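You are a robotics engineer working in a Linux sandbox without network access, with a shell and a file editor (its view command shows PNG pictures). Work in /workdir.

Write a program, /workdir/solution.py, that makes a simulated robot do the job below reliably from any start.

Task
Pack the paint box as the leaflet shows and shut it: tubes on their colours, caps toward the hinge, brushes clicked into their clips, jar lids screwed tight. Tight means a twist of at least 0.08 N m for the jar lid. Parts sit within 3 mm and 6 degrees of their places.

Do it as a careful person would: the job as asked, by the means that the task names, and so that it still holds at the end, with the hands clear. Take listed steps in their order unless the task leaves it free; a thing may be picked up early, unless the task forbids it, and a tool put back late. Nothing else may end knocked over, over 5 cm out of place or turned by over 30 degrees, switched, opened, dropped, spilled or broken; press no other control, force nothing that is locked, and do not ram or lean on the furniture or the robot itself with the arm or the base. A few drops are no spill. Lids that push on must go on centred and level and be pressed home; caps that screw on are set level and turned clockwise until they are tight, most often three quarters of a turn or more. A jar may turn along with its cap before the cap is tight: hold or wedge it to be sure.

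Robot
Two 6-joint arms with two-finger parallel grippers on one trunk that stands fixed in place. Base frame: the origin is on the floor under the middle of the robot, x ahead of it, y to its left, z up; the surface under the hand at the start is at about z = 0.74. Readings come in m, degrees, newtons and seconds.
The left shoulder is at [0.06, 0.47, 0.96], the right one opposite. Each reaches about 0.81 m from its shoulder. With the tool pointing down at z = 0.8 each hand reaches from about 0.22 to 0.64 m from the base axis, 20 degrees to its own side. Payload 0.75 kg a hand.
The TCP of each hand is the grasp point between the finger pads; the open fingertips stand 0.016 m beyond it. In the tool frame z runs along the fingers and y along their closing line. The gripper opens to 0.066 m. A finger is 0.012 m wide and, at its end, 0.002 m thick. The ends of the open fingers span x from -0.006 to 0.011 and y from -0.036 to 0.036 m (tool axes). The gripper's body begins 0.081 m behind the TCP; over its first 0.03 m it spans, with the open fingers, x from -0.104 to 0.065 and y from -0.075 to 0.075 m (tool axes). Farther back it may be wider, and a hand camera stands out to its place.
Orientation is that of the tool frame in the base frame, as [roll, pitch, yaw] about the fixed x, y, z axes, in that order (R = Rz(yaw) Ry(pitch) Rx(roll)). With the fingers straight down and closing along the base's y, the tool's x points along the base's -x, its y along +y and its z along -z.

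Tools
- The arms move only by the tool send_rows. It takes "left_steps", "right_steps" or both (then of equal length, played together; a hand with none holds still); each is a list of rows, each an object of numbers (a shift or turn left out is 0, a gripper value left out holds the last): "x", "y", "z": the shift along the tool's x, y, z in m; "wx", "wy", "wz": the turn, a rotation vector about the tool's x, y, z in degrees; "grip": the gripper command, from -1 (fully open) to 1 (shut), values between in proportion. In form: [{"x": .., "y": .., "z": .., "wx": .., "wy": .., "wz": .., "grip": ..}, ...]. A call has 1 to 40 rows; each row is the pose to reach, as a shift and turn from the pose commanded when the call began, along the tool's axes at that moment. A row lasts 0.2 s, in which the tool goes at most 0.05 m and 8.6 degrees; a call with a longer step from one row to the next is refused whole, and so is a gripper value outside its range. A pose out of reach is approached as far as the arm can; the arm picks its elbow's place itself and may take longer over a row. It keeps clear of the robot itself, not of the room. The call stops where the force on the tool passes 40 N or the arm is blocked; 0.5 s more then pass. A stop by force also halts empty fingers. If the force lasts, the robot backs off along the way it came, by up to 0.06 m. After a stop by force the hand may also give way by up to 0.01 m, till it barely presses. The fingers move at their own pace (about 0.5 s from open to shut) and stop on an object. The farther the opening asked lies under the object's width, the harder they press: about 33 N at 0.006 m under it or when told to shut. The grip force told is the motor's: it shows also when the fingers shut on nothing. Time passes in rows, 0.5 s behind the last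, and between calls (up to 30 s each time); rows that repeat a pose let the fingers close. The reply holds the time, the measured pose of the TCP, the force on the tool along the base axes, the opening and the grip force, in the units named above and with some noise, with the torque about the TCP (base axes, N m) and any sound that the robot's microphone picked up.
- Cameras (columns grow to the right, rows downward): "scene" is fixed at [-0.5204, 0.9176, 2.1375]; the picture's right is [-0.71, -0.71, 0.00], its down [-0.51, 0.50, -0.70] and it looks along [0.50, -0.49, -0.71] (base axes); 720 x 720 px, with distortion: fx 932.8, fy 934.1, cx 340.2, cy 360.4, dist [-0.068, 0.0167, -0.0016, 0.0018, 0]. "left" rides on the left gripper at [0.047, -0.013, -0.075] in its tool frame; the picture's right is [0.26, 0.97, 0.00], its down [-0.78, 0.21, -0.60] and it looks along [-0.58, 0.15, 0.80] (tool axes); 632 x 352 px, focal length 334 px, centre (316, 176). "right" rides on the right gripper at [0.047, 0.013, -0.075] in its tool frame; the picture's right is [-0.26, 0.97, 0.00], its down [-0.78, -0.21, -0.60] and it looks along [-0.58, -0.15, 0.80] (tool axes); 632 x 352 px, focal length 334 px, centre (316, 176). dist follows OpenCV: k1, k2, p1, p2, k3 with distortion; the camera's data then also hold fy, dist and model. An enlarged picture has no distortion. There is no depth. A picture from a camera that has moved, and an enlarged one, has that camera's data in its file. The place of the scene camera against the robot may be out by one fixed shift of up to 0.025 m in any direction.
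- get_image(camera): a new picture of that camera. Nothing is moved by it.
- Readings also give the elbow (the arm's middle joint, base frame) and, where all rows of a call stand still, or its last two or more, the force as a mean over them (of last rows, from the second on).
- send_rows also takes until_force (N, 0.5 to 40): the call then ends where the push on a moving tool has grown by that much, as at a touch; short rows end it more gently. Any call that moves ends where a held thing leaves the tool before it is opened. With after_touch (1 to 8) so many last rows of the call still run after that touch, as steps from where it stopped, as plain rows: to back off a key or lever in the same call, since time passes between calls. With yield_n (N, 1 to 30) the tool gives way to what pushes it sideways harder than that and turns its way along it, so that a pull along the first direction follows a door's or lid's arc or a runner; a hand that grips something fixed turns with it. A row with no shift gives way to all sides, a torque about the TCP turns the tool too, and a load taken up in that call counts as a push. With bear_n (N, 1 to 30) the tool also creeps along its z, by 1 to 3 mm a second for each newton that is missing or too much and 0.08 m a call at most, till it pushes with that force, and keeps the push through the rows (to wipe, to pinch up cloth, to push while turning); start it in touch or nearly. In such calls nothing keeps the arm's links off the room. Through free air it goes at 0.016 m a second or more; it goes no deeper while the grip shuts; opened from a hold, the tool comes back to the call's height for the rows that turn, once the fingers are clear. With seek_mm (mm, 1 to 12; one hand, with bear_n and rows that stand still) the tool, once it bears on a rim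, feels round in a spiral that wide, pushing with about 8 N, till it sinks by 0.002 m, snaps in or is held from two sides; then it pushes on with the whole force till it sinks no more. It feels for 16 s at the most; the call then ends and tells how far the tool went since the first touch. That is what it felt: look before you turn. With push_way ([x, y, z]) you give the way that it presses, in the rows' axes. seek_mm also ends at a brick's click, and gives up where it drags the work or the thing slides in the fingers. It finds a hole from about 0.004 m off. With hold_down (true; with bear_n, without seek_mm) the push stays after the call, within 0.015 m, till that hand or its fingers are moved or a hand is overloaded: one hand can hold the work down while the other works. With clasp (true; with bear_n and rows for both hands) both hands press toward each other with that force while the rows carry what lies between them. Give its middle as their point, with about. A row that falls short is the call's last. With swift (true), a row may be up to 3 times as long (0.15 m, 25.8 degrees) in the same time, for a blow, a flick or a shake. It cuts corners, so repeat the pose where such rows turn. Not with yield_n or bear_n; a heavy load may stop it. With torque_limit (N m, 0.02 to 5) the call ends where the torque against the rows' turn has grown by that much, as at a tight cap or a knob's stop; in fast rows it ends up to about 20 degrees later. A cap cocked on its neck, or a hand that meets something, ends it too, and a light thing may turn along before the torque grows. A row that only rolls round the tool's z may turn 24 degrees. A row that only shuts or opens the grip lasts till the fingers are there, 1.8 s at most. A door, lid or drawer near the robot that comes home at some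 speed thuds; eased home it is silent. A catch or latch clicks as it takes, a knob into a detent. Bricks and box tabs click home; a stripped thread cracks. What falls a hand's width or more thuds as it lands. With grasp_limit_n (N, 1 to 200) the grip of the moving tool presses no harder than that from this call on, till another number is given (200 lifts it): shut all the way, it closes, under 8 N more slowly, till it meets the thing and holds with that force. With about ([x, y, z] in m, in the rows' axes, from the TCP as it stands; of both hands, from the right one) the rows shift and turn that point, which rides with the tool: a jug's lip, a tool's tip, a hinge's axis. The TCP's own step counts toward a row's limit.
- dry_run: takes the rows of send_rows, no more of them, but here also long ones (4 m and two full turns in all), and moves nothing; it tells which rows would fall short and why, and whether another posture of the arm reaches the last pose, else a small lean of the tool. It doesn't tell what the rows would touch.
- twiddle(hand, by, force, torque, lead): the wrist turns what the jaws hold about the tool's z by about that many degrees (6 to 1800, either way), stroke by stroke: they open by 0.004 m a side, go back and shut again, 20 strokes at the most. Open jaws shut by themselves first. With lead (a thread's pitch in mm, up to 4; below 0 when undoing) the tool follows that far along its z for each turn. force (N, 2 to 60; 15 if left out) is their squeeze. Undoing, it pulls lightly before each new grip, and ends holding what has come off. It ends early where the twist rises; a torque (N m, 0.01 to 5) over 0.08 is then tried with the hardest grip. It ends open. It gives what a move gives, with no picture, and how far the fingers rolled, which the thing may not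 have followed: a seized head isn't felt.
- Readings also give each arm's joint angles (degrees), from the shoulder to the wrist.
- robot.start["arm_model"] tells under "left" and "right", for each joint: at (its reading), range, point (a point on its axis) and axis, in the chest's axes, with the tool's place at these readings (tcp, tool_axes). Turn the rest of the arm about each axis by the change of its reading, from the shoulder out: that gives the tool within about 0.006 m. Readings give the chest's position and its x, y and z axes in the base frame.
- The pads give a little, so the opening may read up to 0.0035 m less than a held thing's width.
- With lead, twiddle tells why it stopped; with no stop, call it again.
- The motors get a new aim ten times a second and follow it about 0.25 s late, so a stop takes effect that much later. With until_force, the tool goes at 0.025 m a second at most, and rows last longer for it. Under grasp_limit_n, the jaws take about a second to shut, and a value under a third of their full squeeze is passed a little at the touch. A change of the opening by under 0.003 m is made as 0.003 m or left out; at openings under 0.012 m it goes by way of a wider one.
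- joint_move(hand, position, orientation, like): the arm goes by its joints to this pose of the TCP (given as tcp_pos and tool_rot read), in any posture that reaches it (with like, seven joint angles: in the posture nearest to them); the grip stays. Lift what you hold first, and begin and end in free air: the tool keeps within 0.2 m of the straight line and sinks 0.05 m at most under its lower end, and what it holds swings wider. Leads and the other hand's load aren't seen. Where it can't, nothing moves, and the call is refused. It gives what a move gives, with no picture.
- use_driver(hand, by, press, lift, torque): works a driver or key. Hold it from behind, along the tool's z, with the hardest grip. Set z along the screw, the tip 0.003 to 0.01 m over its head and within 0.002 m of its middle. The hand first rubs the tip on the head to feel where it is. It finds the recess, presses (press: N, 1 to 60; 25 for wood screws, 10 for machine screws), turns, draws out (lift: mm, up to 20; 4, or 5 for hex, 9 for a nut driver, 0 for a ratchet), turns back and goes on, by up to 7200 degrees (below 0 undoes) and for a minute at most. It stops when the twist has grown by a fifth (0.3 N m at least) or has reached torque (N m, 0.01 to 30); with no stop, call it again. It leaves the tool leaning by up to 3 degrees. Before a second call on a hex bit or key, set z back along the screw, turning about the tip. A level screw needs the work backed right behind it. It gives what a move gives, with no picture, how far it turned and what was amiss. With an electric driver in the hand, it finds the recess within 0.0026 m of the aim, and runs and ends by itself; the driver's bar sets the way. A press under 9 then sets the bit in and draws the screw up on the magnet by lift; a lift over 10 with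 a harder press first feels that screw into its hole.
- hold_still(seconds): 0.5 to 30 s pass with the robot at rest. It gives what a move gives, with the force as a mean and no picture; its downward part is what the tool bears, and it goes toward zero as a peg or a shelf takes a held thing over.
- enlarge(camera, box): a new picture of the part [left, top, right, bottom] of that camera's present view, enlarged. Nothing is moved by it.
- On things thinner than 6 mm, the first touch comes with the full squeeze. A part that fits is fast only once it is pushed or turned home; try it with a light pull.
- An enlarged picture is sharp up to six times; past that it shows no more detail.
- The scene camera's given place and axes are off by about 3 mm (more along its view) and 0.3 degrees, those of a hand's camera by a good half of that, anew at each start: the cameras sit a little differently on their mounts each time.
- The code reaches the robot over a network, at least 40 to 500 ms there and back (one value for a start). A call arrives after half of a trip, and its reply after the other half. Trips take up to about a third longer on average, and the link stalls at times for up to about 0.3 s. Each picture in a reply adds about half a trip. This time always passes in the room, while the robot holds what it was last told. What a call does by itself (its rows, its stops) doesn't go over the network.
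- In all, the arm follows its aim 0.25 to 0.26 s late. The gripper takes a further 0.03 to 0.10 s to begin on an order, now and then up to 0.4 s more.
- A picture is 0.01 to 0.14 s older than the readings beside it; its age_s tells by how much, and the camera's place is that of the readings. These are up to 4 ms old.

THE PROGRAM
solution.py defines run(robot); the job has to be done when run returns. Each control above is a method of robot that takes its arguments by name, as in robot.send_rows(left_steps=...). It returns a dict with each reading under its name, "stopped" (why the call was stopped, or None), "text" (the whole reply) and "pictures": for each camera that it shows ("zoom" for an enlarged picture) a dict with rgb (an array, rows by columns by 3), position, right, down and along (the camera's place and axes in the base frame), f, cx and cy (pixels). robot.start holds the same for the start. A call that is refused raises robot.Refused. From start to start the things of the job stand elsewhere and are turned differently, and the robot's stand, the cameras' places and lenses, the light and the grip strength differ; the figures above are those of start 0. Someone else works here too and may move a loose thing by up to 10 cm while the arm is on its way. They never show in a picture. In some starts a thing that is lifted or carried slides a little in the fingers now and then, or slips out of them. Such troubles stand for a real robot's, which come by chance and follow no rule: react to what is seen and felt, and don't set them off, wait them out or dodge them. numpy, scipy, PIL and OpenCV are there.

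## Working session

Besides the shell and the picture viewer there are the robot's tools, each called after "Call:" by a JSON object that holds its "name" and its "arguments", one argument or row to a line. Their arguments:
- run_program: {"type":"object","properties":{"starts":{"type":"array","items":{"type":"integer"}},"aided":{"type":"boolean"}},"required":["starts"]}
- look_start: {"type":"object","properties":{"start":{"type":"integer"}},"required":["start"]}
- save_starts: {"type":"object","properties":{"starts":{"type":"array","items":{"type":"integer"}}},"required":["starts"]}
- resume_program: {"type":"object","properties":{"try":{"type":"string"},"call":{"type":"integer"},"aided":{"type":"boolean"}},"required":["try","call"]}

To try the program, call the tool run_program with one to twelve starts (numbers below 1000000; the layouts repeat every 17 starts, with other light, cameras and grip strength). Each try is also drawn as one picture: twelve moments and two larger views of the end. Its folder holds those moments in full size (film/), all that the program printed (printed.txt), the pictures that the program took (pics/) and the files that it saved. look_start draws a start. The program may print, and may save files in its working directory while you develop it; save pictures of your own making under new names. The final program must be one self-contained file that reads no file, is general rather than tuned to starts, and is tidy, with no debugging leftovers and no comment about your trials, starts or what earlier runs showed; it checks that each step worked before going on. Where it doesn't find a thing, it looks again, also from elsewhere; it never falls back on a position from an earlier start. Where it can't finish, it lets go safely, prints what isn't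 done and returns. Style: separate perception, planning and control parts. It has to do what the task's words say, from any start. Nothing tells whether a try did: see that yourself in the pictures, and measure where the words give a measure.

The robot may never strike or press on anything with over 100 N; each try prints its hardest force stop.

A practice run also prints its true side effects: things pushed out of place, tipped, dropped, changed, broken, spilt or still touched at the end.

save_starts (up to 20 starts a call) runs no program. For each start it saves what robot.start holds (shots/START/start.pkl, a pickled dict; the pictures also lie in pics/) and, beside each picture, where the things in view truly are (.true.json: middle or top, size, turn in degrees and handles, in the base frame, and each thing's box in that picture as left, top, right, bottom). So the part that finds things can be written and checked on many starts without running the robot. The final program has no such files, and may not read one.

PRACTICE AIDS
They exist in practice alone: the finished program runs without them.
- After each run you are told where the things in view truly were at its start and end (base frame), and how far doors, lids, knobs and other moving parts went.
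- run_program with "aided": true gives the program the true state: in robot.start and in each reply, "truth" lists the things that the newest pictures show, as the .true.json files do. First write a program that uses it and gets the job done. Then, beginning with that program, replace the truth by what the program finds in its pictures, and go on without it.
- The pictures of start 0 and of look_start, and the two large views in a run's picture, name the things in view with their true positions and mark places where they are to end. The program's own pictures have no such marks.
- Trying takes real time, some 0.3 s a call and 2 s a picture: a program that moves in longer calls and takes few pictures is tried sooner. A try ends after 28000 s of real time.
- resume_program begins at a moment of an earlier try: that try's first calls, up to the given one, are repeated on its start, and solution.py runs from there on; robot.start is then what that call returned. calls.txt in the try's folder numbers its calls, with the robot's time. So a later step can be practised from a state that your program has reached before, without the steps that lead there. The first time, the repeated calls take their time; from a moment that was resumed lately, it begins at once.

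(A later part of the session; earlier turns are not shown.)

```bash
cd /workdir && cat src/60_job.py
```

```text
# ======================================================================================
# The job
# ======================================================================================

PARKING = ((30, -22, 112, 0, 90, 0), (45, -22, 112, 0, 90, 0), (15, 15, 68, 0, 97, 0), (0, 15, 68, 0, 97, 0))
TWIST = 0.15
NUDGES = ((0, 0),) * 3 + ((1, 0), (-1, 0), (0, 0.9), (0, -0.9), (0, 0), (1.8, 0), (-1.8, 0), (0, 1.6), (0, -1.6))


class Worker:
    """Getting about and looking round."""

    def __init__(self, robot):
        self.link, self.world = Link(robot), World()
        self.calibration = self.world.calibration
        self.eyes = Eyes(self.link, self.world)
        self.arms = {side: Arm(self.link, side, self.calibration) for side in SIDES}
        self.parked = {side: self.choose_parking(side) for side in SIDES}

    def choose_parking(self, side):
        """The joints at which an arm waits: the first of the choices, unless another hides much less."""
        choices = np.array(PARKING, float) * (OUTWARD[side], 1, 1, 1, 1, 1)
        hidden = [self.eyes.share_hidden(side, joints) for joints in choices]
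        return choices[np.argmin(hidden + np.array([0, 0.05, 0.15, 0.18]))]

    def travel(self, arm, tool, opening=None):
        """Takes an arm by a free way to a true pose, with the other arm out of the way."""
        other = self.arms[SIDES[arm.side == "left"]]
        if other.joints[0] * OUTWARD[other.side] < -8 and abs(tool[1, 3]) < 400:
            self.park(other)
        hand = hand_balls(max(arm.opening, opening or 0))
        if arm.load is not None:
            hand, opening = with_load(hand, arm.load, arm.held), None
        way = route(arm.side, joints_at(arm.side, arm.tool), joints_at(arm.side, tool), hand, solids_of(self.world, arm.load))
        arm.follow([self.calibration.joints(arm.side, tool_at(arm.side, joints)) for joints in way], opening)

    def park(self, *arms):
        for arm in arms or self.arms.values():
            if np.abs(arm.joints - self.parked[arm.side]).max() > 6:
                self.travel(arm, tool_at(arm.side, self.parked[arm.side]))

    def find_box(self, side=None):
        """Checks the box's place; if it doesn't show, once more with the arms parked, and then by the hands."""
        for step in (lambda: self.eyes.find_box(side), lambda: self.park() or self.eyes.find_box()):
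            with contextlib.suppress(Trouble):
                return step()
        self.calibration.loosen_box(45, 12)
        self.fix_box()

    def look_at(self, points, distance, sides=SIDES, used=None):
        """A view of the points by the hand that sees them best, from elsewhere than the views used so far."""
        used = {side: [] for side in SIDES} if used is None else used
        solids = solids_of(self.world)
        options = [(*viewpoint(side, self.eyes.masks[side], points, distance, self.arms[side].joints, self.world, solids,
                               used[side]), side) for side in sides]
        tool, _, side = max(options, key=lambda option: option[1])
        if tool is None:
            raise Trouble("no hand can look there")
        used[side].append(joints_at(side, tool))
        self.travel(self.arms[side], tool, WIDE)
        return self.eyes.hand_view(side)

    def box_points(self):
        return apply(self.world.box.pose, grid((-140, -70, 0, 70, 140), (-100, -50, 0, 50, 100), (20,)))

    def get_ready(self):
        """Lifts the hands clear, finds the box, and calibrates each hand on its fingers and on the box."""
        for arm in self.arms.values():
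            arm.set_aim()
            raised, parked = arm.joints - (0, 18, 0, 0, 0, 0), self.parked[arm.side]
            arm.follow([raised, np.r_[raised[0], parked[1:5] - (0, 8, 0, 0), raised[5]], parked], WIDE)
        self.eyes.find_box()
        for side in SIDES:
            used, sights, mounted = {side: []}, 0, self.eyes.calibrate_mount(side)
            for distance in (380, 340, 300, 360, 260, 320, 380):
                view = self.look_at(self.box_points(), distance, [side], used)
                if not mounted:
                    mounted = self.eyes.calibrate_mount(side)
                    continue
                if self.eyes.see_box(view):
                    sights += 1
                    self.eyes.see_bare_table(view)
                if sights == 4:
                    break
            if sights < 2:
                raise Trouble(f"the {side} hand doesn't find the box")
            self.park(self.arms[side])
            self.find_box()

    def survey(self, wanted, views=8):
        """Looks over the table with the fixed camera, then with the hands at what is least seen,
        till the wanted things are found and little is unseen."""
        world, used = self.world, {side: [] for side in SIDES}
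        world.unseen = world.on_table(CELLS).astype(float)
        for thing in world.known():
            world.put(thing, thing.pose, thing.doubt)
        self.park()
        for y in (290, -290):
            self.eyes.take_stock(self.eyes.scene_view((480, y), 330))
        for _ in range(views):
            world.unseen[footprint_distance(BOX, world.box.pose, CELLS) < 0] = 0
            need = ndimage.gaussian_filter(world.unseen, 60 / CELL, mode="constant")
            if need.max() < 0.3 and all(thing.doubt < 15 for thing in wanted):
                return
            side = min(SIDES, key=lambda s: self.arms[s].joints[0] * OUTWARD[s])
            near = need * np.where(CELLS[..., 1] * OUTWARD[side] > 0, 1.6, 1)
            middle = CELLS[np.unravel_index(near.argmax(), need.shape)]
            apart = norm(CELLS - middle)
            cells = CELLS[(apart < 190) & (world.unseen >= 0.25 * world.unseen[apart < 90].max())]
            world.unseen[apart < 90] *= 0.4
            points = at_level(cells[::len(cells) // 60 + 1], TABLE)
            self.eyes.take_stock(self.look_at(points, 380, [SIDES[int(middle[1] < 0)]], used))

    def locate(self, thing):
        """Makes sure of a thing's place: by looks at where it was, then into the box, then all over the table."""
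        world, eyes, used = self.world, self.eyes, {side: [] for side in SIDES}
        for spread, distance in ((1, 250), (2.5, 360), (None, 300), (0, 0), (None, 280), (1, 280), (1.5, 320)):
            spot = thing.last if thing.pose is None else thing.pose
            if thing.doubt < (15 if thing.in_box is None else 8):
                return
            if spread == 0:
                self.survey([thing])
            elif spot is not None:
                in_box = spread is None and thing.pose is None
                points = self.box_points() if in_box else spot[:3, 3] + (spread or 1) * grid(*[(-50, 0, 50)] * 2, (0,))
                view = self.look_at(points, distance, used=used)
                box_shows = eyes.see_box(view)
                if thing.pose is None or not eyes.see(view, thing):
                    world.put(thing, None)
                    if not eyes.seek(view, thing) and box_shows:
                        eyes.seek_in_box(view, thing)
        if thing.pose is None:
            raise Trouble(f"the {thing} is not to be found")

    def hover(self, arm, tool, opening=None):
        """Takes an arm to a pose given in the box's frame, and follows if the box is moved meanwhile."""
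        for _ in range(3):
            self.travel(arm, self.world.box.pose @ tool, opening)
            before = self.world.box.pose
            if not self.eyes.find_box(arm.side):
                return
            if not is_near(before, self.world.box.pose, 12, 4):
                break
        raise Trouble("the box has been moved")

    def fix_box(self):
        """Takes a good look at the box after it has been moved."""
        used = {side: [] for side in SIDES}
        if not any(self.eyes.see_box(self.look_at(self.box_points(), far, used=used)) for far in (320, 360, 280)):
            raise Trouble("no hand finds the box")


class Handler(Worker):
    """Taking things, putting them down, and moving the box."""

    def first_within_reach(self, ways, frame, skip):
        """The first of the ways (to goals in that frame), after so many, for which the robot's body leaves room."""
        ways = list(itertools.islice(ways, skip + 1)) if skip else ways
        for way in itertools.islice(reversed(ways) if skip else ways, 10):
            tools = (way.thing.pose @ way.grasp.tool, frame @ way.goal @ way.grasp.tool)
            if all(self.arms[way.side].can_reach(tool) for tool in tools):
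                return way
        return None

    def come_in(self, arm, thing, grasp, frame_of=lambda world, thing: thing.pose):
        """Brings the open fingers round a thing, by two looks."""
        planned = thing.pose
        self.travel(arm, backed(frame_of(self.world, thing) @ grasp.tool, BACK), grasp.opening)
        for back in (28, 0):
            view = self.eyes.hand_view(arm.side)
            if thing.in_box is not None:
                self.eyes.see_box(view)
            if not (self.eyes.see(view, thing) or back == 0 and self.eyes.still_shows(view, thing)):
                self.world.put(thing, None)
                raise Trouble(f"the {thing} is not where it was")
            if not is_near(planned, thing.pose, 15, 12):
                raise Trouble(f"the {thing} lies otherwise than planned")
            arm.settle(backed(frame_of(self.world, thing) @ grasp.tool, back), within=1.2)

    def take(self, way):
        """Grips a thing and lifts it."""
        arm, thing, grasp, manner = self.arms[way.side], way.thing, way.grasp, MANNERS[way.thing.kind]
        self.come_in(arm, thing, grasp)
        arm.load, arm.held, arm.width, arm.origin = thing, inverse(grasp.tool), grasp.width, thing.pose
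        self.world.put_in_hand(thing, thing.pose)
        arm.grip(0, manner.force)
        off = apply(inverse(arm.tool) @ thing.pose, manner.point) - apply(arm.held, manner.point)
        arm.held = shifted(arm.held, off * (1, 0, 1))
        if arm.holds:
            arm.move(shifted(arm.tool, Z * LIFT), step=14)
        if not arm.holds:
            raise Trouble(f"the {thing} is not in the hand")

    def look_past_load(self, arm, at_box=True):
        """Checks how the thing sits in the fingers, and gives the box's pose as this hand sees it."""
        if not arm.holds:
            raise Trouble(f"the {arm.load} has left the hand")
        self.world.put_in_hand(arm.load, arm.tool @ arm.held)
        view = self.eyes.hand_view(arm.side)
        box = view.box if at_box and self.eyes.see_box(view) else self.world.box.pose
        held = self.eyes.see_held(view, arm.load, arm.held)
        if held is not None:
            arm.held = held
        return box

    def let_go(self, arm):
        """Opens a little and gives the thing that was held."""
        thing, frame = arm.load, arm.tool @ arm.held
        arm.release(MANNERS[thing.kind].parting)
        arm.load = None
        self.world.put(thing, frame, 7)
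        return thing

    def draw_back(self, arm, thing):
        """Takes the hand clear and looks where the thing has come to lie."""
        arm.move(backed(arm.tool, 22), step=8)
        arm.move(backed(arm.tool, BACK - 22), opening=min(WIDE, arm.opening + 24))
        view = self.eyes.hand_view(arm.side)
        if thing.in_box is not None:
            self.eyes.see_box(view)
        if not self.eyes.see(view, thing):
            thing.doubt = 15

    def set_down(self, arm, goal):
        self.travel(arm, shifted(goal @ inverse(arm.held), Z * HOVER))
        self.look_past_load(arm, at_box=False)
        tool = goal @ inverse(arm.held)
        arm.move(shifted(tool, Z * 10))
        arm.move(tool, step=5, free=False)
        self.draw_back(arm, self.let_go(arm))

    def set_aside(self, thing, box_poses, skip=0):
        """Moves a thing to a free spot, and tells whether there was a way to do so."""
        way = self.first_within_reach(ways_aside(self.world, thing, box_poses), np.eye(4), skip)
        if way is not None:
            goal = shifted(way.goal, Z * 4 * is_cocked(thing))
            self.take(way)
            self.set_down(self.arms[way.side], goal)
        return way is not None

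    def bring_box(self, skip=0):
        """Clears the box's way and draws it, hold by hold, to where both hands can work in it.
        A loose part that no hand can take is pushed along by the box."""
        for _ in range(18):
            if is_handy(self.world):
                return
            way, path, in_way = plan_drag(self.world)
            for part in in_way:
                self.locate(part)
                if self.set_aside(part, path, skip):
                    break
            else:
                self.drag(way)
                self.fix_box()
                for part in self.world.known(self.world.rest):
                    if part.in_box is None and distance_from_box(part, way.goal) < 12:
                        part.doubt = 30
        raise Trouble("the box doesn't come to hand")

    def drag(self, way):
        """Draws the box along by one hold, lifting it a little where a foot is over the table's edge."""
        arm, grasp, world = self.arms[way.side], way.grasp, self.world
        self.travel(arm, backed(world.box.pose @ grasp.tool, BACK), grasp.opening)
        for back in (28, 0):
            if self.eyes.find_box(arm.side):
                return
            self.eyes.see_box(self.eyes.hand_view(arm.side))
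            arm.settle(backed(world.box.pose @ grasp.tool, back), within=1.2)
        arm.grip(0, 200)
        if abs(arm.opening - grasp.width) > 5:
            raise Trouble("the hand has missed the box")
        tips = apply(grasp.tool, PAD)
        for goal in way.goal + way.goal[-1:] * 3:
            slip = inverse(world.box.pose) @ arm.tool @ inverse(grasp.tool)
            spot, twist = apply(slip, tips), yaw_of(slip)
            lift = 9 * (footing(world, world.box.pose) < 0)
            tool = goal @ level_pose(*spot[:2], tips[2] + lift, twist) @ pose(-tips) @ grasp.tool
            arrived = goal is way.goal[-1] and is_near(world.box.pose, goal, 6, 2.5)
            if arrived or abs(twist) > 36 or norm(spot - tips) > 18 or joint_room(joints_at(arm.side, tool)) < 0:
                break
            arm.move(tool, step=14, free=False)
            guess = arm.tool @ inverse(tool) @ goal
            self.eyes.find_box(arm.side, levelled(guess, TABLE))
        slip = inverse(world.box.pose) @ arm.tool @ inverse(grasp.tool)
        tool = world.box.pose @ pose((*(apply(slip, tips) - tips)[:2], 0)) @ grasp.tool
        arm.move(tool, step=10, free=False)
        arm.grip(grasp.opening)
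        arm.move(backed(arm.tool, BACK), step=14)
        self.find_box(arm.side)

    def withdraw(self, arm):
        """Takes a hand out from among the things, along its axis or upward, whichever the joints allow."""
        if arm.load is None:
            arm.grip(min(WIDE, arm.opening + 8))
        tools = [backed(arm.tool, LIFT), shifted(arm.tool, Z * 40)][arm.load is not None:]
        tools = [tool for tool in tools if joint_room(joints_at(arm.side, tool)) > -3]
        if tools:
            arm.move(tools[0], step=10, free=False)
        else:
            arm.follow([np.clip(arm.joints - (0, 6, 0, 0, 0, 0), JOINT_LOW, JOINT_HIGH)], step=15, free=False)

    def recover(self):
        """After trouble: draws the hands back, and puts down what they still hold."""
        for arm in self.arms.values():
            if arm.load is not None and not arm.holds:
                self.world.put_in_hand(arm.load, arm.tool @ arm.held)
                self.world.put(arm.load, None)
                arm.load = None
            if solids_of(self.world, arm.load).clearance(arm_balls(arm.side, arm.joints, hand_balls(arm.opening))) < 25:
                self.withdraw(arm)
            arm.set_aim()
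        if self.world.box.pose is not None:
            self.find_box()
        for arm in self.arms.values():
            if arm.load is not None:
                self.set_down(arm, self.place_for_load(arm))

    def leave_load(self, arm):
        """Lowers the held thing on to whatever lies under it, and lets go."""
        height = apply(arm.tool @ arm.held, arm.load.shape.corners)[:, 2].min() - TABLE
        arm.move(shifted(arm.tool, -Z * height), step=10, free=False, expect_stop=True, until_force=12)
        self.draw_back(arm, self.let_go(arm))

    def place_for_load(self, arm):
        """Where the held thing came from, if that was outside the box and is still free; else a free spot."""
        world, thing = self.world, arm.load
        if footprint_distance(OPEN_BOX, world.box.pose, apply(arm.origin, thing.shape.corners)[:, :2]).min() > 5:
            return arm.origin
        grasp = Grasp(inverse(arm.held), arm.width, arm.width, 0)
        way = next(ways_aside(world, thing, [world.box.pose], [(arm.side, grasp)]), None)
        return free_poses(world, thing, [arm.side], [world.box.pose])[0] if way is None else way.goal


class Packer(Handler):
    """The steps of the leaflet."""

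    def attempt(self, step, *arguments, tries=6):
        """Repeats a step, with a recovery after each trouble, till it tells that it has worked."""
        for count in range(tries):
            try:
                if any(arm.load for arm in self.arms.values()):
                    self.recover()
                if step(*arguments, count):
                    return True
            except Exception as trouble:
                print(f"Trying anew: {trouble}.")
                for _ in range(3):
                        self.recover()
                        break
        return False

    def pack(self, thing, count):
        """Takes a thing to its seat, by way of a better spot on the table if no grasp suits both ends."""
        self.bring_box(count // 2)
        self.locate(thing)
        if thing.kind == "brush" or not in_seat(thing):
            ways = () if is_cocked(thing) else ways_to_seat(self.world, thing)
            way = self.first_within_reach(ways, self.world.box.pose, count // 2)
            if in_slot(thing) and (way is None or (tilt_of(thing.in_box) > 6 and count % 2 == 0)):
                self.flatten(thing)
            elif way is None:
                if not self.set_aside(thing, [self.world.box.pose], count // 2):
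                    raise Trouble(f"there is no way to move the {thing}")
                return False
            else:
                self.take(way)
                self.insert(self.arms[way.side], way.goal)
        if thing.kind != "brush":
            thing.packed = in_seat(thing) or not self.unseated([thing], 2)
        return thing.packed

    def insert(self, arm, seat):
        """Lines the held thing up over its seat by looks, lowers it in, and lets go. A brush has to click."""
        thing, manner, clicked = arm.load, MANNERS[arm.load.kind], Listener(self.link, "snap")
        lower = self.tip_in if thing.kind in POCKETED else self.lower
        if thing.kind == "lid":
            lower = functools.partial(self.press_on, heights=[])
        self.hover(arm, shifted(seat @ inverse(arm.held), Z * HOVER))
        for count, nudge in enumerate(NUDGES):
            for height in (manner.entry + 7, manner.entry)[count > 0:]:
                tool = self.look_past_load(arm) @ seat @ inverse(arm.held)
                tool = shifted(tool, tool[:3, :2] @ nudge * (1, 1, 0))
                arm.settle(shifted(tool, Z * height))
            if lower(arm, tool):
                break
            self.calibration.loosen_box(1, 0.3)
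            arm.move(shifted(tool, Z * (manner.entry + 7)), step=8)
        else:
            raise Trouble(f"the {thing} doesn't go in")
        self.let_go(arm).placings += 1
        try:
            self.draw_back(arm, thing)
            if thing.kind == "brush" and not clicked() and in_seat(thing):
                self.click_in(thing, clicked)
        finally:
            thing.packed = thing.kind == "brush" and clicked()

    def lower(self, arm, tool):
        """Whether the held tube or brush goes down into its seat."""
        tool = shifted(tool, Z * drop_height(arm.load, tool, arm.width))
        arm.move(tool, step=4, free=False)
        if arm.height_over(tool) > 2.9:
            return False
        if arm.load.kind == "tube":
            arm.settle(tool, within=1.1, tries=2)
        return True

    def tip_in(self, arm, tool):
        """Whether the held tin or jar goes into its pocket, one corner first."""
        above, dipped, led, deeper, righted = plan_tipping(self.world, arm.side, arm.load, arm.held, tool)
        arm.settle(above, within=1.2)
        arm.settle(dipped, within=1.2, tries=2)
        arm.move(led, step=3, free=False)
        arm.move(deeper, step=3, free=False)
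        if arm.height_over(deeper) > 3.3:
            arm.move(above, step=4, free=False)
            return False
        arm.move(righted, tool, step=3, free=False)
        if arm.height_over(tool) > 3.5:
            raise Trouble(f"the {arm.load} has turned in the fingers")
        return True

    def press_on(self, arm, tool, heights):
        """Whether the held lid sinks over its jar's neck under a light push, lower than where the rim has stopped it
        before. If that is in doubt, it is turned back as it rises, so that the thread can't lift the jar."""
        arm.move(shifted(tool, -Z * 3), step=4, free=False)
        heights.append(arm.height_over(tool))
        if heights[-1] < max(0.2, min(max(heights), 4) - 2.2):
            arm.lean(0)
            return True
        if heights[-1] < 1.5:
            middle = (tool @ arm.held)[:3, 3]
            arm.move(*(level_pose(*middle + Z * up, angle) @ pose(-middle) @ tool for up, angle in ((2, 2), (3, 28))),
                     free=False)
        return False

    def poise(self, point, yaws, *skipped):
        """Brings shut fingertips close over a point of the box; gives the arm and the pose in which they touch it."""
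        joints = {side: arm.joints for side, arm in self.arms.items()}
        side, tool = plan_touch(self.world, point, yaws, joints, *skipped)
        arm = self.arms[side]
        if self.world.cover:
            self.hover(arm, backed(tool, 40), 0)
            self.eyes.see_box(self.eyes.hand_view(side))
        else:
            self.travel(arm, self.world.box.pose @ backed(tool, 40), 0)
        tool = self.world.box.pose @ tool
        arm.settle(shifted(tool, Z * 12), within=1.2)
        return arm, tool

    def click_in(self, brush, clicked):
        """Presses a brush that lies in its clips, with the fingertips across it so that they can't slide off."""
        arm, tool = self.poise(brush.seat[:3, 3] + Z * BRUSH_RADIUS[brush.colour], (90, 270), brush)
        arm.move(shifted(tool, -Z * 1.5), step=4, free=False)
        arm.press((6, 12, 18, 24, 30), lambda: clicked() or not is_near(arm.tool, tool, 7, 8))
        arm.move(shifted(arm.tool, Z * 12), step=6, free=False, expect_stop=True)
        self.draw_back(arm, brush)

    def flatten(self, tube):
        """Rights a tube that lies tilted in its slot: its flat end is tipped to the floor, and then its round end."""
        flat_end, round_end = (*apply(tube.in_box, -28 * Y)[:2], FLOOR + 7.5), apply(tube.seat, (0, 27, 9))
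        arm, tool = self.poise(flat_end, (0, 180), tube)
        second = shifted(tool, self.world.box.pose[:3, :3] @ (round_end - flat_end))
        arm.move(tool, step=2, free=False)
        arm.move(shifted(tool, Z * 26), step=4, free=False)
        arm.settle(shifted(second, Z * 14), within=1.2)
        arm.move(second, step=2, free=False)
        self.world.put(tube, self.world.box.pose @ tube.seat, 7)
        self.draw_back(arm, tube)

    def unseated(self, parts, looks):
        """Those of the parts that aren't seen in their seats in so many good looks; their poses are in doubt then."""
        used = {side: [] for side in SIDES}
        for _ in range(looks):
            if parts:
                points = [apply(self.world.box.pose @ part.seat, part.shape.half * grid((-1, 1), (-1, 1), (1,)))
                          for part in parts]
                view = self.look_at(np.concatenate(points), 200 if len(parts) == 1 else 250, used=used)
                if self.eyes.see_box(view):
                    parts = [part for part in parts if not self.eyes.finds_seated(view, part)]
        for part in parts:
            part.packed, part.tight, part.doubt = False, False, 15
        return parts

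    def screw(self, lid, count):
        """Turns a lid on its jar, stroke by stroke, till it is down and takes the twist."""
        if count and self.unseated([lid], 3) and not self.pack(lid, count):
            return False
        for _ in range(6):
            side, grasp = plan_screwing(self.world, lid)
            arm = self.arms[side]
            self.come_in(arm, lid, grasp, over_jar)
            if not in_seat(lid):
                raise Trouble("the lid is cocked")
            force, stride = (9, 80) if lid.strokes < 2 else (13, 26)
            arm.grip(0, force)
            if abs(arm.opening - grasp.width) > 4:
                raise Trouble("the hand has missed the lid")
            first_spin, lid.strokes = arm.joints[5], lid.strokes + 1
            resisted = arm.twist(LAST_SPIN, TWIST, stride)
            sunk = Z * THREAD_PITCH * (first_spin - arm.joints[5]) / 360
            self.world.put(lid, shifted(over_jar(self.world, lid), sunk), 5)
            arm.release(9)
            arm.move(backed(arm.tool, 45), step=10, free=False)
            arm.set_aim()
            if resisted:
                view = self.eyes.hand_view(side)
                lid.tight = self.eyes.see_box(view) and self.eyes.is_down(view, lid)
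                if lid.tight:
                    break
        return lid.tight

    def inspect(self, count):
        """Looks into the box once more; what isn't seen in its seat counts as not packed."""
        world = self.world
        self.find_box()
        open_jars = [jar for jar, lid in zip(world.jars, world.lids) if not lid.packed]
        self.unseated([part for part in world.tubes + [world.tin] + open_jars + world.lids if part.packed], 4)
        return True

    def shut(self, count):
        """Eases the box's lid down by its edge and presses it home."""
        if self.is_open():
            self.bring_box()
            self.fix_box()
            self.ease_down(*plan_shutting(self.world))
            if self.is_open():
                return False
        self.find_box()
        arm, tool = self.poise((0, -88, 61), range(0, 360, 45), *self.world.parts)
        arm.move(tool, step=8, free=False)
        arm.press((8, 16, 25), Listener(self.link, "click"))
        arm.move(backed(tool, BACK), free=False)
        return not self.is_open()

    def is_open(self):
        self.park()
        self.eyes.see_cover()
        return self.world.cover > 0

    def ease_down(self, side, choice):
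        arm, tools = self.arms[side], shutting_tools(np.eye(4), *choice)
        self.hover(arm, tools[0], SHUTTING[0][2])
        for tool, (angle, _, opening, _) in zip(tools[1:], SHUTTING[1:]):
            arm.move(self.world.box.pose @ tool, opening=opening, step=14, free=angle == COVER_OPEN)

    def do_job(self):
        """Goes through the leaflet, and gives the list of what is left undone."""
        world = self.world
        if not self.attempt(self.begin, tries=3):
            return ["the box was not found, so nothing is packed"]
        for _ in range(3):
            for group in (world.tubes, world.brushes, [world.tin] + world.jars, world.lids):
                for part in group * 2:
                    if not part.packed:
                        self.attempt(self.pack, part, tries=4)
                    if part.kind == "lid" and part.packed and not part.tight:
                        self.attempt(self.screw, part, tries=3)
            self.attempt(self.inspect, tries=2)
            undone = [f"the {part} is not in its place" for part in world.parts if not part.packed]
            undone += ["a jar lid is not tight" for lid in world.lids if not lid.tight]
            if not undone:
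                return [] if self.attempt(self.shut, tries=4) else ["the box is not shut"]
        return undone + ["the box is not shut"]

    def begin(self, count):
        self.get_ready()
        self.survey(self.world.parts)
        return True

    def stand_down(self):
        """Lets go of what the hands still hold and takes them clear."""
        if any(arm.load for arm in self.arms.values()):
            with contextlib.suppress(Trouble):
                self.recover()
        for arm in self.arms.values():
            with contextlib.suppress(Trouble):
                if arm.load is not None:
                    self.leave_load(arm)
                self.park(arm)


class Listener:
    """Tells whether a sound has come since it began to listen."""

    def __init__(self, link, word):
        self.sounds, self.first, self.word = link.sounds, len(link.sounds), word

    def __call__(self):
        return any(self.word in sound for sound in self.sounds[self.first:])


def run(robot):
    packer = Packer(robot)
    undone = packer.do_job()
    packer.stand_down()
    print("Not done: " + "; ".join(undone) + "." if undone else "The paint box is packed and shut.")
```

```bash
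cd /workdir && cat src/00_geometry.py src/10_shapes.py
```

```text
"""Packs the paint box as its leaflet shows and shuts it.

Lengths are in millimetres and angles in degrees; a pose is a 4 x 4 matrix in the base frame.
The file has five parts: geometry and shapes, perception, planning, control, and the job.
"""
import contextlib
import copy
import dataclasses
import functools
import heapq
import itertools
import math
from dataclasses import dataclass

import cv2
import numpy as np
from scipy import ndimage
from scipy.spatial import ConvexHull
from scipy.spatial.transform import Rotation

# ======================================================================================
# Geometry
# ======================================================================================

X, Y, Z = np.eye(3)
DOWN = np.diag([-1.0, 1.0, -1.0])
TABLE = 740.0
SIDES = ("left", "right")
OUTWARD = {"left": 1, "right": -1}


class Trouble(Exception):
    """A step did not work; it may be tried anew after a fresh look."""


def turn(vector):
    """The rotation matrix of a rotation vector."""
    return cv2.Rodrigues(np.radians(np.asarray(vector, float)))[0]


def turn_of(rotation):
    """The rotation vector of a rotation matrix."""
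    return Rotation.from_matrix(rotation[:3, :3]).as_rotvec(degrees=True)


def pose(place=(0, 0, 0), rotation=None):
    result = np.eye(4)
    result[:3, 3] = place
    if rotation is not None:
        result[:3, :3] = rotation
    return result


def level_pose(x, y, z, yaw):
    return pose((x, y, z), turn(Z * yaw))


HALF_TURN = level_pose(0, 0, 0, 180)


def yaw_of(frame):
    return math.degrees(math.atan2(frame[1, 0] - frame[0, 1], frame[0, 0] + frame[1, 1]))


def levelled(frame, z=None):
    return level_pose(*frame[:2, 3], frame[2, 3] if z is None else z, yaw_of(frame))


def rolled(frame, angle):
    """A pose turned about its own y axis."""
    return frame @ pose(rotation=turn(Y * angle))


def tilt_of(frame):
    return angle_between(frame[:3, 2], Z)


def roll_of(frame):
    return -math.degrees(math.asin(frame[2, 0]))


def inverse(frame):
    return pose(-frame[:3, :3].T @ frame[:3, 3], frame[:3, :3].T)


def apply(frame, points):
    return np.asarray(points, float) @ frame[:3, :3].T + frame[:3, 3]


def shifted(frame, shift):
    return pose(frame[:3, 3] + shift, frame[:3, :3])


def motion(six):
    """The pose of a shift and a rotation vector."""
    return pose(six[:3], turn(six[3:]))


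def six_of(frame):
    return np.r_[frame[:3, 3], turn_of(frame)]


def between(start, end, share):
    return start @ motion(six_of(inverse(start) @ end) * share)


def gap(first, second):
    """Distance and angle between two poses."""
    six = six_of(inverse(first) @ second)
    return norm(six[:3]), norm(six[3:])


def is_near(first, second, distance, angle):
    return bool(np.all(np.less(gap(first, second), (distance, angle))))


def grid(*axes):
    return np.stack(np.meshgrid(*axes, indexing="ij"), -1).reshape(-1, len(axes))


def first_of(entry):
    return entry[0]


def norm(vectors):
    return np.linalg.norm(vectors, axis=-1)


def unit(vectors):
    return vectors / np.maximum(norm(vectors), 1e-12)[..., None]


def wrap(angle, period=360.0):
    return (angle + period / 2) % period - period / 2


def angle_between(first, second):
    return math.degrees(math.acos(np.clip(unit(first) @ unit(second), -1, 1)))


SHOULDER = {"left": np.array([60.0, 470.0, 960.0]), "right": np.array([60.0, -470.0, 960.0])}
UPPER_ARM = np.array([60.0, 0.0, 300.0])
FOREARM = 300.0
HAND_LENGTH = 200.0
JOINT_LOW = np.array([-170.0, -60.0, 22.0, -115.0, 14.0, -168.0])
JOINT_HIGH = np.array([170.0, 68.5, 165.0, 115.0, 121.0, 168.0])


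def arm_frames(side, joints):
    """Elbow, wrist and tool pose at joints (swing, shoulder, elbow, roll, pitch, spin)."""
    upper = turn(Z * joints[0]) @ turn(Y * joints[1])
    fore = upper @ turn(Y * joints[2])
    hand = fore @ turn(Z * joints[3]) @ turn(Y * joints[4]) @ turn(Z * joints[5])
    elbow = SHOULDER[side] + upper @ UPPER_ARM
    wrist = elbow + fore[:, 2] * FOREARM
    return elbow, wrist, pose(wrist + hand[:, 2] * HAND_LENGTH, hand)


def tool_at(side, joints):
    return arm_frames(side, joints)[2]


def joints_at(side, tool):
    """The elbow-up joints for a tool pose; the arm is stretched if the pose is too far."""
    wrist = tool[:3, 3] - tool[:3, 2] * HAND_LENGTH - SHOULDER[side]
    upper, offset = norm(UPPER_ARM), math.atan2(UPPER_ARM[0], UPPER_ARM[2])
    cosine = (wrist @ wrist - upper ** 2 - FOREARM ** 2) / (2 * upper * FOREARM)
    bend = math.acos(min(1.0, max(-1.0, cosine)))
    lean = math.atan2(math.hypot(wrist[0], wrist[1]), wrist[2])
    lean -= math.atan2(FOREARM * math.sin(bend), upper + FOREARM * math.cos(bend))
    arm = np.degrees([math.atan2(wrist[1], wrist[0]), lean - offset, bend + offset])
    hand = (turn(Z * arm[0]) @ turn(Y * (arm[1] + arm[2]))).T @ tool[:3, :3]
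    return np.r_[arm, np.degrees([math.atan2(hand[1, 2], hand[0, 2]),
                                  math.acos(min(1.0, max(-1.0, hand[2, 2]))),
                                  math.atan2(hand[2, 1], -hand[2, 0])])]


def joint_room(joints):
    """Degrees left to the nearest limit of the working range; negative outside it."""
    return min((joints - JOINT_LOW).min(), (JOINT_HIGH - joints).min())


# ======================================================================================
# Shapes. The box's own frame lies under its middle: x toward the jars, y toward the hinge.
# A part's own frame lies in its middle; a tube's cap is at +y, a brush's bristles are at +x.
# ======================================================================================

COLOURS = {
    "table": (99, 121, 147), "wood": (200, 168, 126), "floor": (155, 127, 94), "brass": (145, 102, 32),
    "brown": (85, 58, 42), "white": (195, 195, 195), "yellow": (198, 172, 48), "orange": (188, 106, 44),
    "red": (168, 56, 52), "purple": (99, 60, 144), "blue": (56, 80, 168), "green": (49, 118, 81),
    "black": (54, 56, 59), "metal": (145, 145, 145), "amber": (152, 94, 41), "cream": (229, 214, 155),
    "teal": (38, 74, 86), "bristle": (198, 180, 143), "paper": (222, 222, 222), "print": (190, 190, 190)}
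TUBE_COLOURS = ("white", "yellow", "orange", "red", "purple", "blue", "green")
BRUSH_RADIUS = {"red": 3.5, "blue": 4.5, "black": 5.5}
SLOT_X = -125.0 + 33.0 * np.arange(7)
TUBE_PLAY = (-2.4, 3.0)
RESTING_ROLLS = (0, 30, -30)
TIPPED = pose(0.4 * Z, turn(10.5 * X))
CLIP_X = (-67.0, 13.0)
CLIP_Y = 26.1 + 27.0 * np.arange(3)
POCKETS = ((117.0, -67.0, 17.6), (117.0, -14.0, 17.6), (117.0, 55.0, 25.6))
POCKETED = ("tin", "jar")
BOX_HALF = (148.0, 110.5)
FLOOR, DIVIDER_TOP, POCKET_TOP, RIM, REST_HEIGHT = 8.0, 17.0, 19.0, 36.0, 12.0
LID_TIGHT, THREAD_LENGTH, THREAD_PITCH = 41.8, 5.7, 3.0
HINGE = np.array([0.0, 111.3, RIM])
COVER_OPEN = 105.0
PAD = np.array([3.2, 0.0, 16.0])
WIDE = 66.0


@dataclass(eq=False)
class Piece:
    """A convex piece of a thing, of one colour."""
    corners: np.ndarray
    colour: str


class Shape:
    """Convex pieces with their faces and edges."""

    def __init__(self, pieces):
        self.pieces = pieces
        planes, self.first_plane, edges = [], [], []
        for piece in pieces:
            hull = ConvexHull(piece.corners)
            self.first_plane.append(sum(map(len, planes)))
            planes.append(np.unique(hull.equations.round(5), axis=0))
            for face, neighbours in enumerate(hull.neighbors):
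                for corner, other in enumerate(neighbours):
                    normals = hull.equations[[face, other], :3]
                    if other > face and normals[0] @ normals[1] < 0.99999:
                        edges.append(np.r_[piece.corners[np.delete(hull.simplices[face], corner)], normals])
        self.planes, self.edges = np.concatenate(planes).astype(np.float32), np.array(edges)
        self.piece_of_plane = np.repeat(np.arange(len(pieces)), [len(faces) for faces in planes])
        self.colours = np.array([list(COLOURS).index(piece.colour) for piece in pieces])
        self.corners = np.concatenate([piece.corners for piece in pieces])
        self.half = np.abs(self.corners).max(0)
        self.radius = norm(self.corners).max()
        self.bounds = np.array([(piece.corners.min(0), piece.corners.max(0)) for piece in pieces])

    def cast(self, eye, rays):
        """How far each ray goes till it meets the shape, with the colour and the normal there."""
        slope = rays.astype(np.float32) @ self.planes[:, :3].T + np.float32(1e-12)
        far = -(self.planes[:, :3] @ eye.astype(np.float32) + self.planes[:, 3]) / slope
        entries = np.where(slope < 0, far, -np.inf)
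        enter = np.maximum.reduceat(entries, self.first_plane, axis=1)
        leave = np.minimum.reduceat(np.where(slope > 0, far, np.inf), self.first_plane, axis=1)
        enter[(enter > leave) | (enter < 0)] = np.inf
        piece = enter.argmin(1)
        plane = np.where(self.piece_of_plane == piece[:, None], entries, -np.inf).argmax(1)
        return enter.min(1), self.colours[piece], self.planes[plane, :3]


def block(xs, ys, zs, colour):
    return Piece(np.array(list(itertools.product(xs, ys, zs)), float), colour)


def rounded_block(half_x, half_y, zs, bevels, colour):
    """A block with bevelled upright edges and a bevel below and above."""
    corners = []
    for z, way, bevel in zip(zs, (1, -1), bevels):
        for sx, sy in itertools.product((-1, 1), (-1, 1)):
            corners += [(sx * half_x, sy * (half_y - 2), z + way * bevel),
                        (sx * (half_x - 2), sy * half_y, z + way * bevel),
                        (sx * (half_x - 2), sy * (half_y - 2), z)]
    return Piece(np.array(corners), colour)


def round_piece(axis, sections, colour, count=20):
    """A piece through elliptic sections (place along the axis, half width, half height)."""
    angles = np.arange(count) * 2 * np.pi / count
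    rings = [np.insert(np.c_[width * np.cos(angles), height * np.sin(angles)], axis, at, axis=1)
             for at, width, height in sections]
    return Piece(np.concatenate(rings), colour)


def walls(x, y, half_x, half_y, thickness, zs):
    """Four walls round an opening."""
    outer_x, outer_y = half_x + thickness, half_y + thickness
    return [wall for s in (-1, 1) for wall in (
        block((x + s * half_x, x + s * outer_x), (y - outer_y, y + outer_y), zs, "wood"),
        block((x - outer_x, x + outer_x), (y + s * half_y, y + s * outer_y), zs, "wood"))]


def tube_shape(colour):
    return Shape([block((-13.3, 13.3), (-49, -44), (-0.8, 0.8), "metal"),
                  round_piece(1, ((-44, 13.3, 1.0), (-38.7, 12.6, 2.5)), "white"),
                  round_piece(1, ((-38.7, 12.6, 2.5), (-10, 9.8, 8.4)), colour),
                  round_piece(1, ((-10, 9.8, 8.4), (-1.3, 9.5, 9.5)), "white"),
                  round_piece(1, ((-1.3, 9.5, 9.5), (30, 9.5, 9.5)), colour),
                  round_piece(1, ((30, 9.5, 9.5), (35, 4.5, 4.5)), "metal"),
                  round_piece(1, ((36.5, 7, 7), (49, 6, 6)), colour),
                  block((-4.5, 4.5), (6, 28.5), (8, 9.6), "print")])


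def brush_shape(colour):
    r = BRUSH_RADIUS[colour]
    return Shape([round_piece(0, ((-105, 0.55 * r, 0.55 * r), (-52.5, r, r), (52, r, r)), colour, 16),
                  round_piece(0, ((52, r, r), (82.3, 0.9 * r, 0.9 * r)), "metal", 16),
                  round_piece(0, ((82.3, 0.85 * r, 0.85 * r), (104.3, 0.55 * r, 0.55 * r)), "bristle", 16)])


def cover_at(angle):
    """The pose of the box's lid in the box's frame."""
    return pose(HINGE, turn(-X * angle)) @ pose(-HINGE)


def moved_pieces(frame, pieces):
    return [Piece(apply(frame, piece.corners), piece.colour) for piece in pieces]


JAR = Shape([rounded_block(16.75, 16.75, (-17.8, 8), (1.8, 1.8), "amber"),
             round_piece(2, ((8, 13.8, 13.8), (16.7, 13.8, 13.8), (18, 12.5, 12.5)), "amber", 32),
             round_piece(2, ((17, 11.15, 11.15), (18.1, 11.15, 11.15)), "cream", 32),
             block((-17.2, 17.2), (-12.5, 12.5), (-11, 3), "print"),
             block((-12.5, 12.5), (-17.2, 17.2), (-11, 3), "print")])
TIN = Shape([rounded_block(16.6, 24.8, (-19, 11), (1.6, 0), "teal"),
             rounded_block(16.8, 25, (11, 19), (0, 1.6), "metal"),
             block((-9.1, 9.1), (-18.2, 18.2), (18, 19.2), "paper"), block((-6, 6), (-16, 16), (18, 19.3), "print")])
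LID = Shape([round_piece(2, ((-5, 17, 17), (4.3, 17, 17), (5, 16.3, 16.3)), "black", 32)])
REST = Shape([block((x - 5, x + 5), (-55, 55), (0, 12), "white") for x in (-40, 40)]
             + [block((x - 5, x + 5), (y - 5, y + 5), (12, 19), "white")
                for x in (-40, 40) for y in (-50, -16.7, 16.7, 50)] + [block((-35, 35), (-8, 8), (0, 4), "white")])
BOX_SOLID = (walls(0, 0, 140, 102.5, 8, (0, RIM))
             + [block((-140, 140), (-102.5, 102.5), (0, FLOOR), "floor"),
                block((-140, 89), (1.25, 6.25), (FLOOR, 22), "wood")]
             + [block((x + 15, x + 18), (-102.5, 1.25), (FLOOR, DIVIDER_TOP), "wood") for x in SLOT_X]
             + [wall for x, y, half in POCKETS for wall in walls(x, y, 17.6, half, 3, (FLOOR, POCKET_TOP))]
             + [block((x - 4, x + 4), (y - r - 2.3, y + r + 2.3), (FLOOR, 23 + r), "brass")
                for x in CLIP_X for y, r in zip(CLIP_Y, BRUSH_RADIUS.values())]
             + [block((-48, 48), (-132, -110.5), (14, 24), "brown")])
BOX = Shape(BOX_SOLID
            + [block((x - 10, x + 10), (-84.9, -19.9), (FLOOR, 8.35), c) for x, c in zip(SLOT_X, TUBE_COLOURS)]
            + [block((x - 11, x + 11), (1.25, 6.25), (22, 22.4), c) for x, c in zip(SLOT_X, TUBE_COLOURS)]
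            + [block((-53, -1), (y - 5, y + 5), (FLOOR, 8.35), c) for y, c in zip(CLIP_Y, BRUSH_RADIUS)])
COVER = Shape(walls(0, 0, 140, 102.5, 8, (RIM, 56))
              + [block((-148, 148), (-110.5, 110.5), (54, 60), "wood"),
                 block((-14, 14), (-122, -110.5), (44, 56), "brass")])
OPEN_BOX = Shape(BOX.pieces + moved_pieces(cover_at(COVER_OPEN), COVER.pieces))
BOX_HULL, COVER_HULL = (Shape([block((-148, 148), (-110.5, 110.5), zs, "wood")]) for zs in ((0, RIM), (RIM, 60)))
SHUT_BOX = Shape(BOX_SOLID[:4] + BOX_SOLID[-1:] + COVER.pieces)

# The straight outlines of a finger (outer edge, inner edge, tip) and the body behind them;
# y counts outward from the pad.
FINGER_LINES = np.array([[(8.44, 1.97, 16), (18.99, 24.38, -36)], [(-1.51, -0.05, 16), (-21.22, 5.32, -40)],
                         [(8.44, -0.04, 16.14), (-1.51, -0.04, 16.14)]])
FINGER_ROOT = np.array([(x, y, z) for y in (6, 38) for x, z in ((18, -38), (24, -42), (27, -50), (28, -66), (-34, -66))]
                       + [(-21, 6, -38), (-21, 24, -38)], float)


@functools.lru_cache(maxsize=200)
def hand_balls(opening):
    """Balls (x, y, z, radius) that cover the hand, with a margin that grows away from the tips."""
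    balls = []
    for up in (0, 3, 6, 10, 14, 19, 25, 32, 40, 48, 56, 68, 80):
        xs = np.linspace(-1.5 - 0.352 * up, np.interp(up, (0, 52, 64), (8.4, 19, 30)), 3)
        for spread in (0.095 * up, np.interp(up, (0, 52, 62), (2, 24.4, 38))):
            balls += [(x, s * (opening / 2 + spread), PAD[2] - up, 0.05 * up) for x in xs for s in (-1, 1)]
    balls += [(x, y, -89, 22) for x in (-20, 16) for y in (-61, -41, -20, 0, 20, 41, 61)]
    balls += [(50, y, -83, 22) for y in (-20, 0, 20)]
    balls += [(x, y, z, 24) for x in (-98, -76) for y in (-9, 9) for z in (-116, -130)]
    balls += [(-45, 0, -135, 28), (0, 0, -120, 40), (0, 0, -160, 40), (0, 0, -200, 40)]
    return np.array(balls, float)


def arm_balls(side, joints, hand):
    """The hand's balls and those of the forearm, in the base frame."""
    elbow, wrist, tool = arm_frames(side, joints)
    forearm = np.c_[wrist + np.outer(np.linspace(0.1, 1, 8), elbow - wrist), np.full(8, 40.0)]
    return np.r_[np.c_[apply(tool, hand[:, :3]), hand[:, 3]], forearm]


def whole_arm_balls(side, joints, opening):
    """Balls that cover an arm from its foot to its fingertips."""
    shoulder, upper = SHOULDER[side], turn(Z * joints[0]) @ turn(Y * joints[1])
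    middles = np.r_[shoulder - np.outer(range(0, 250, 50), Z), shoulder + np.outer(range(40, 310, 43), upper[:, 2]),
                    [shoulder + upper @ UPPER_ARM]]
    return np.r_[arm_balls(side, joints, hand_balls(opening)), np.c_[middles, np.full(len(middles), 50.0)]]
```

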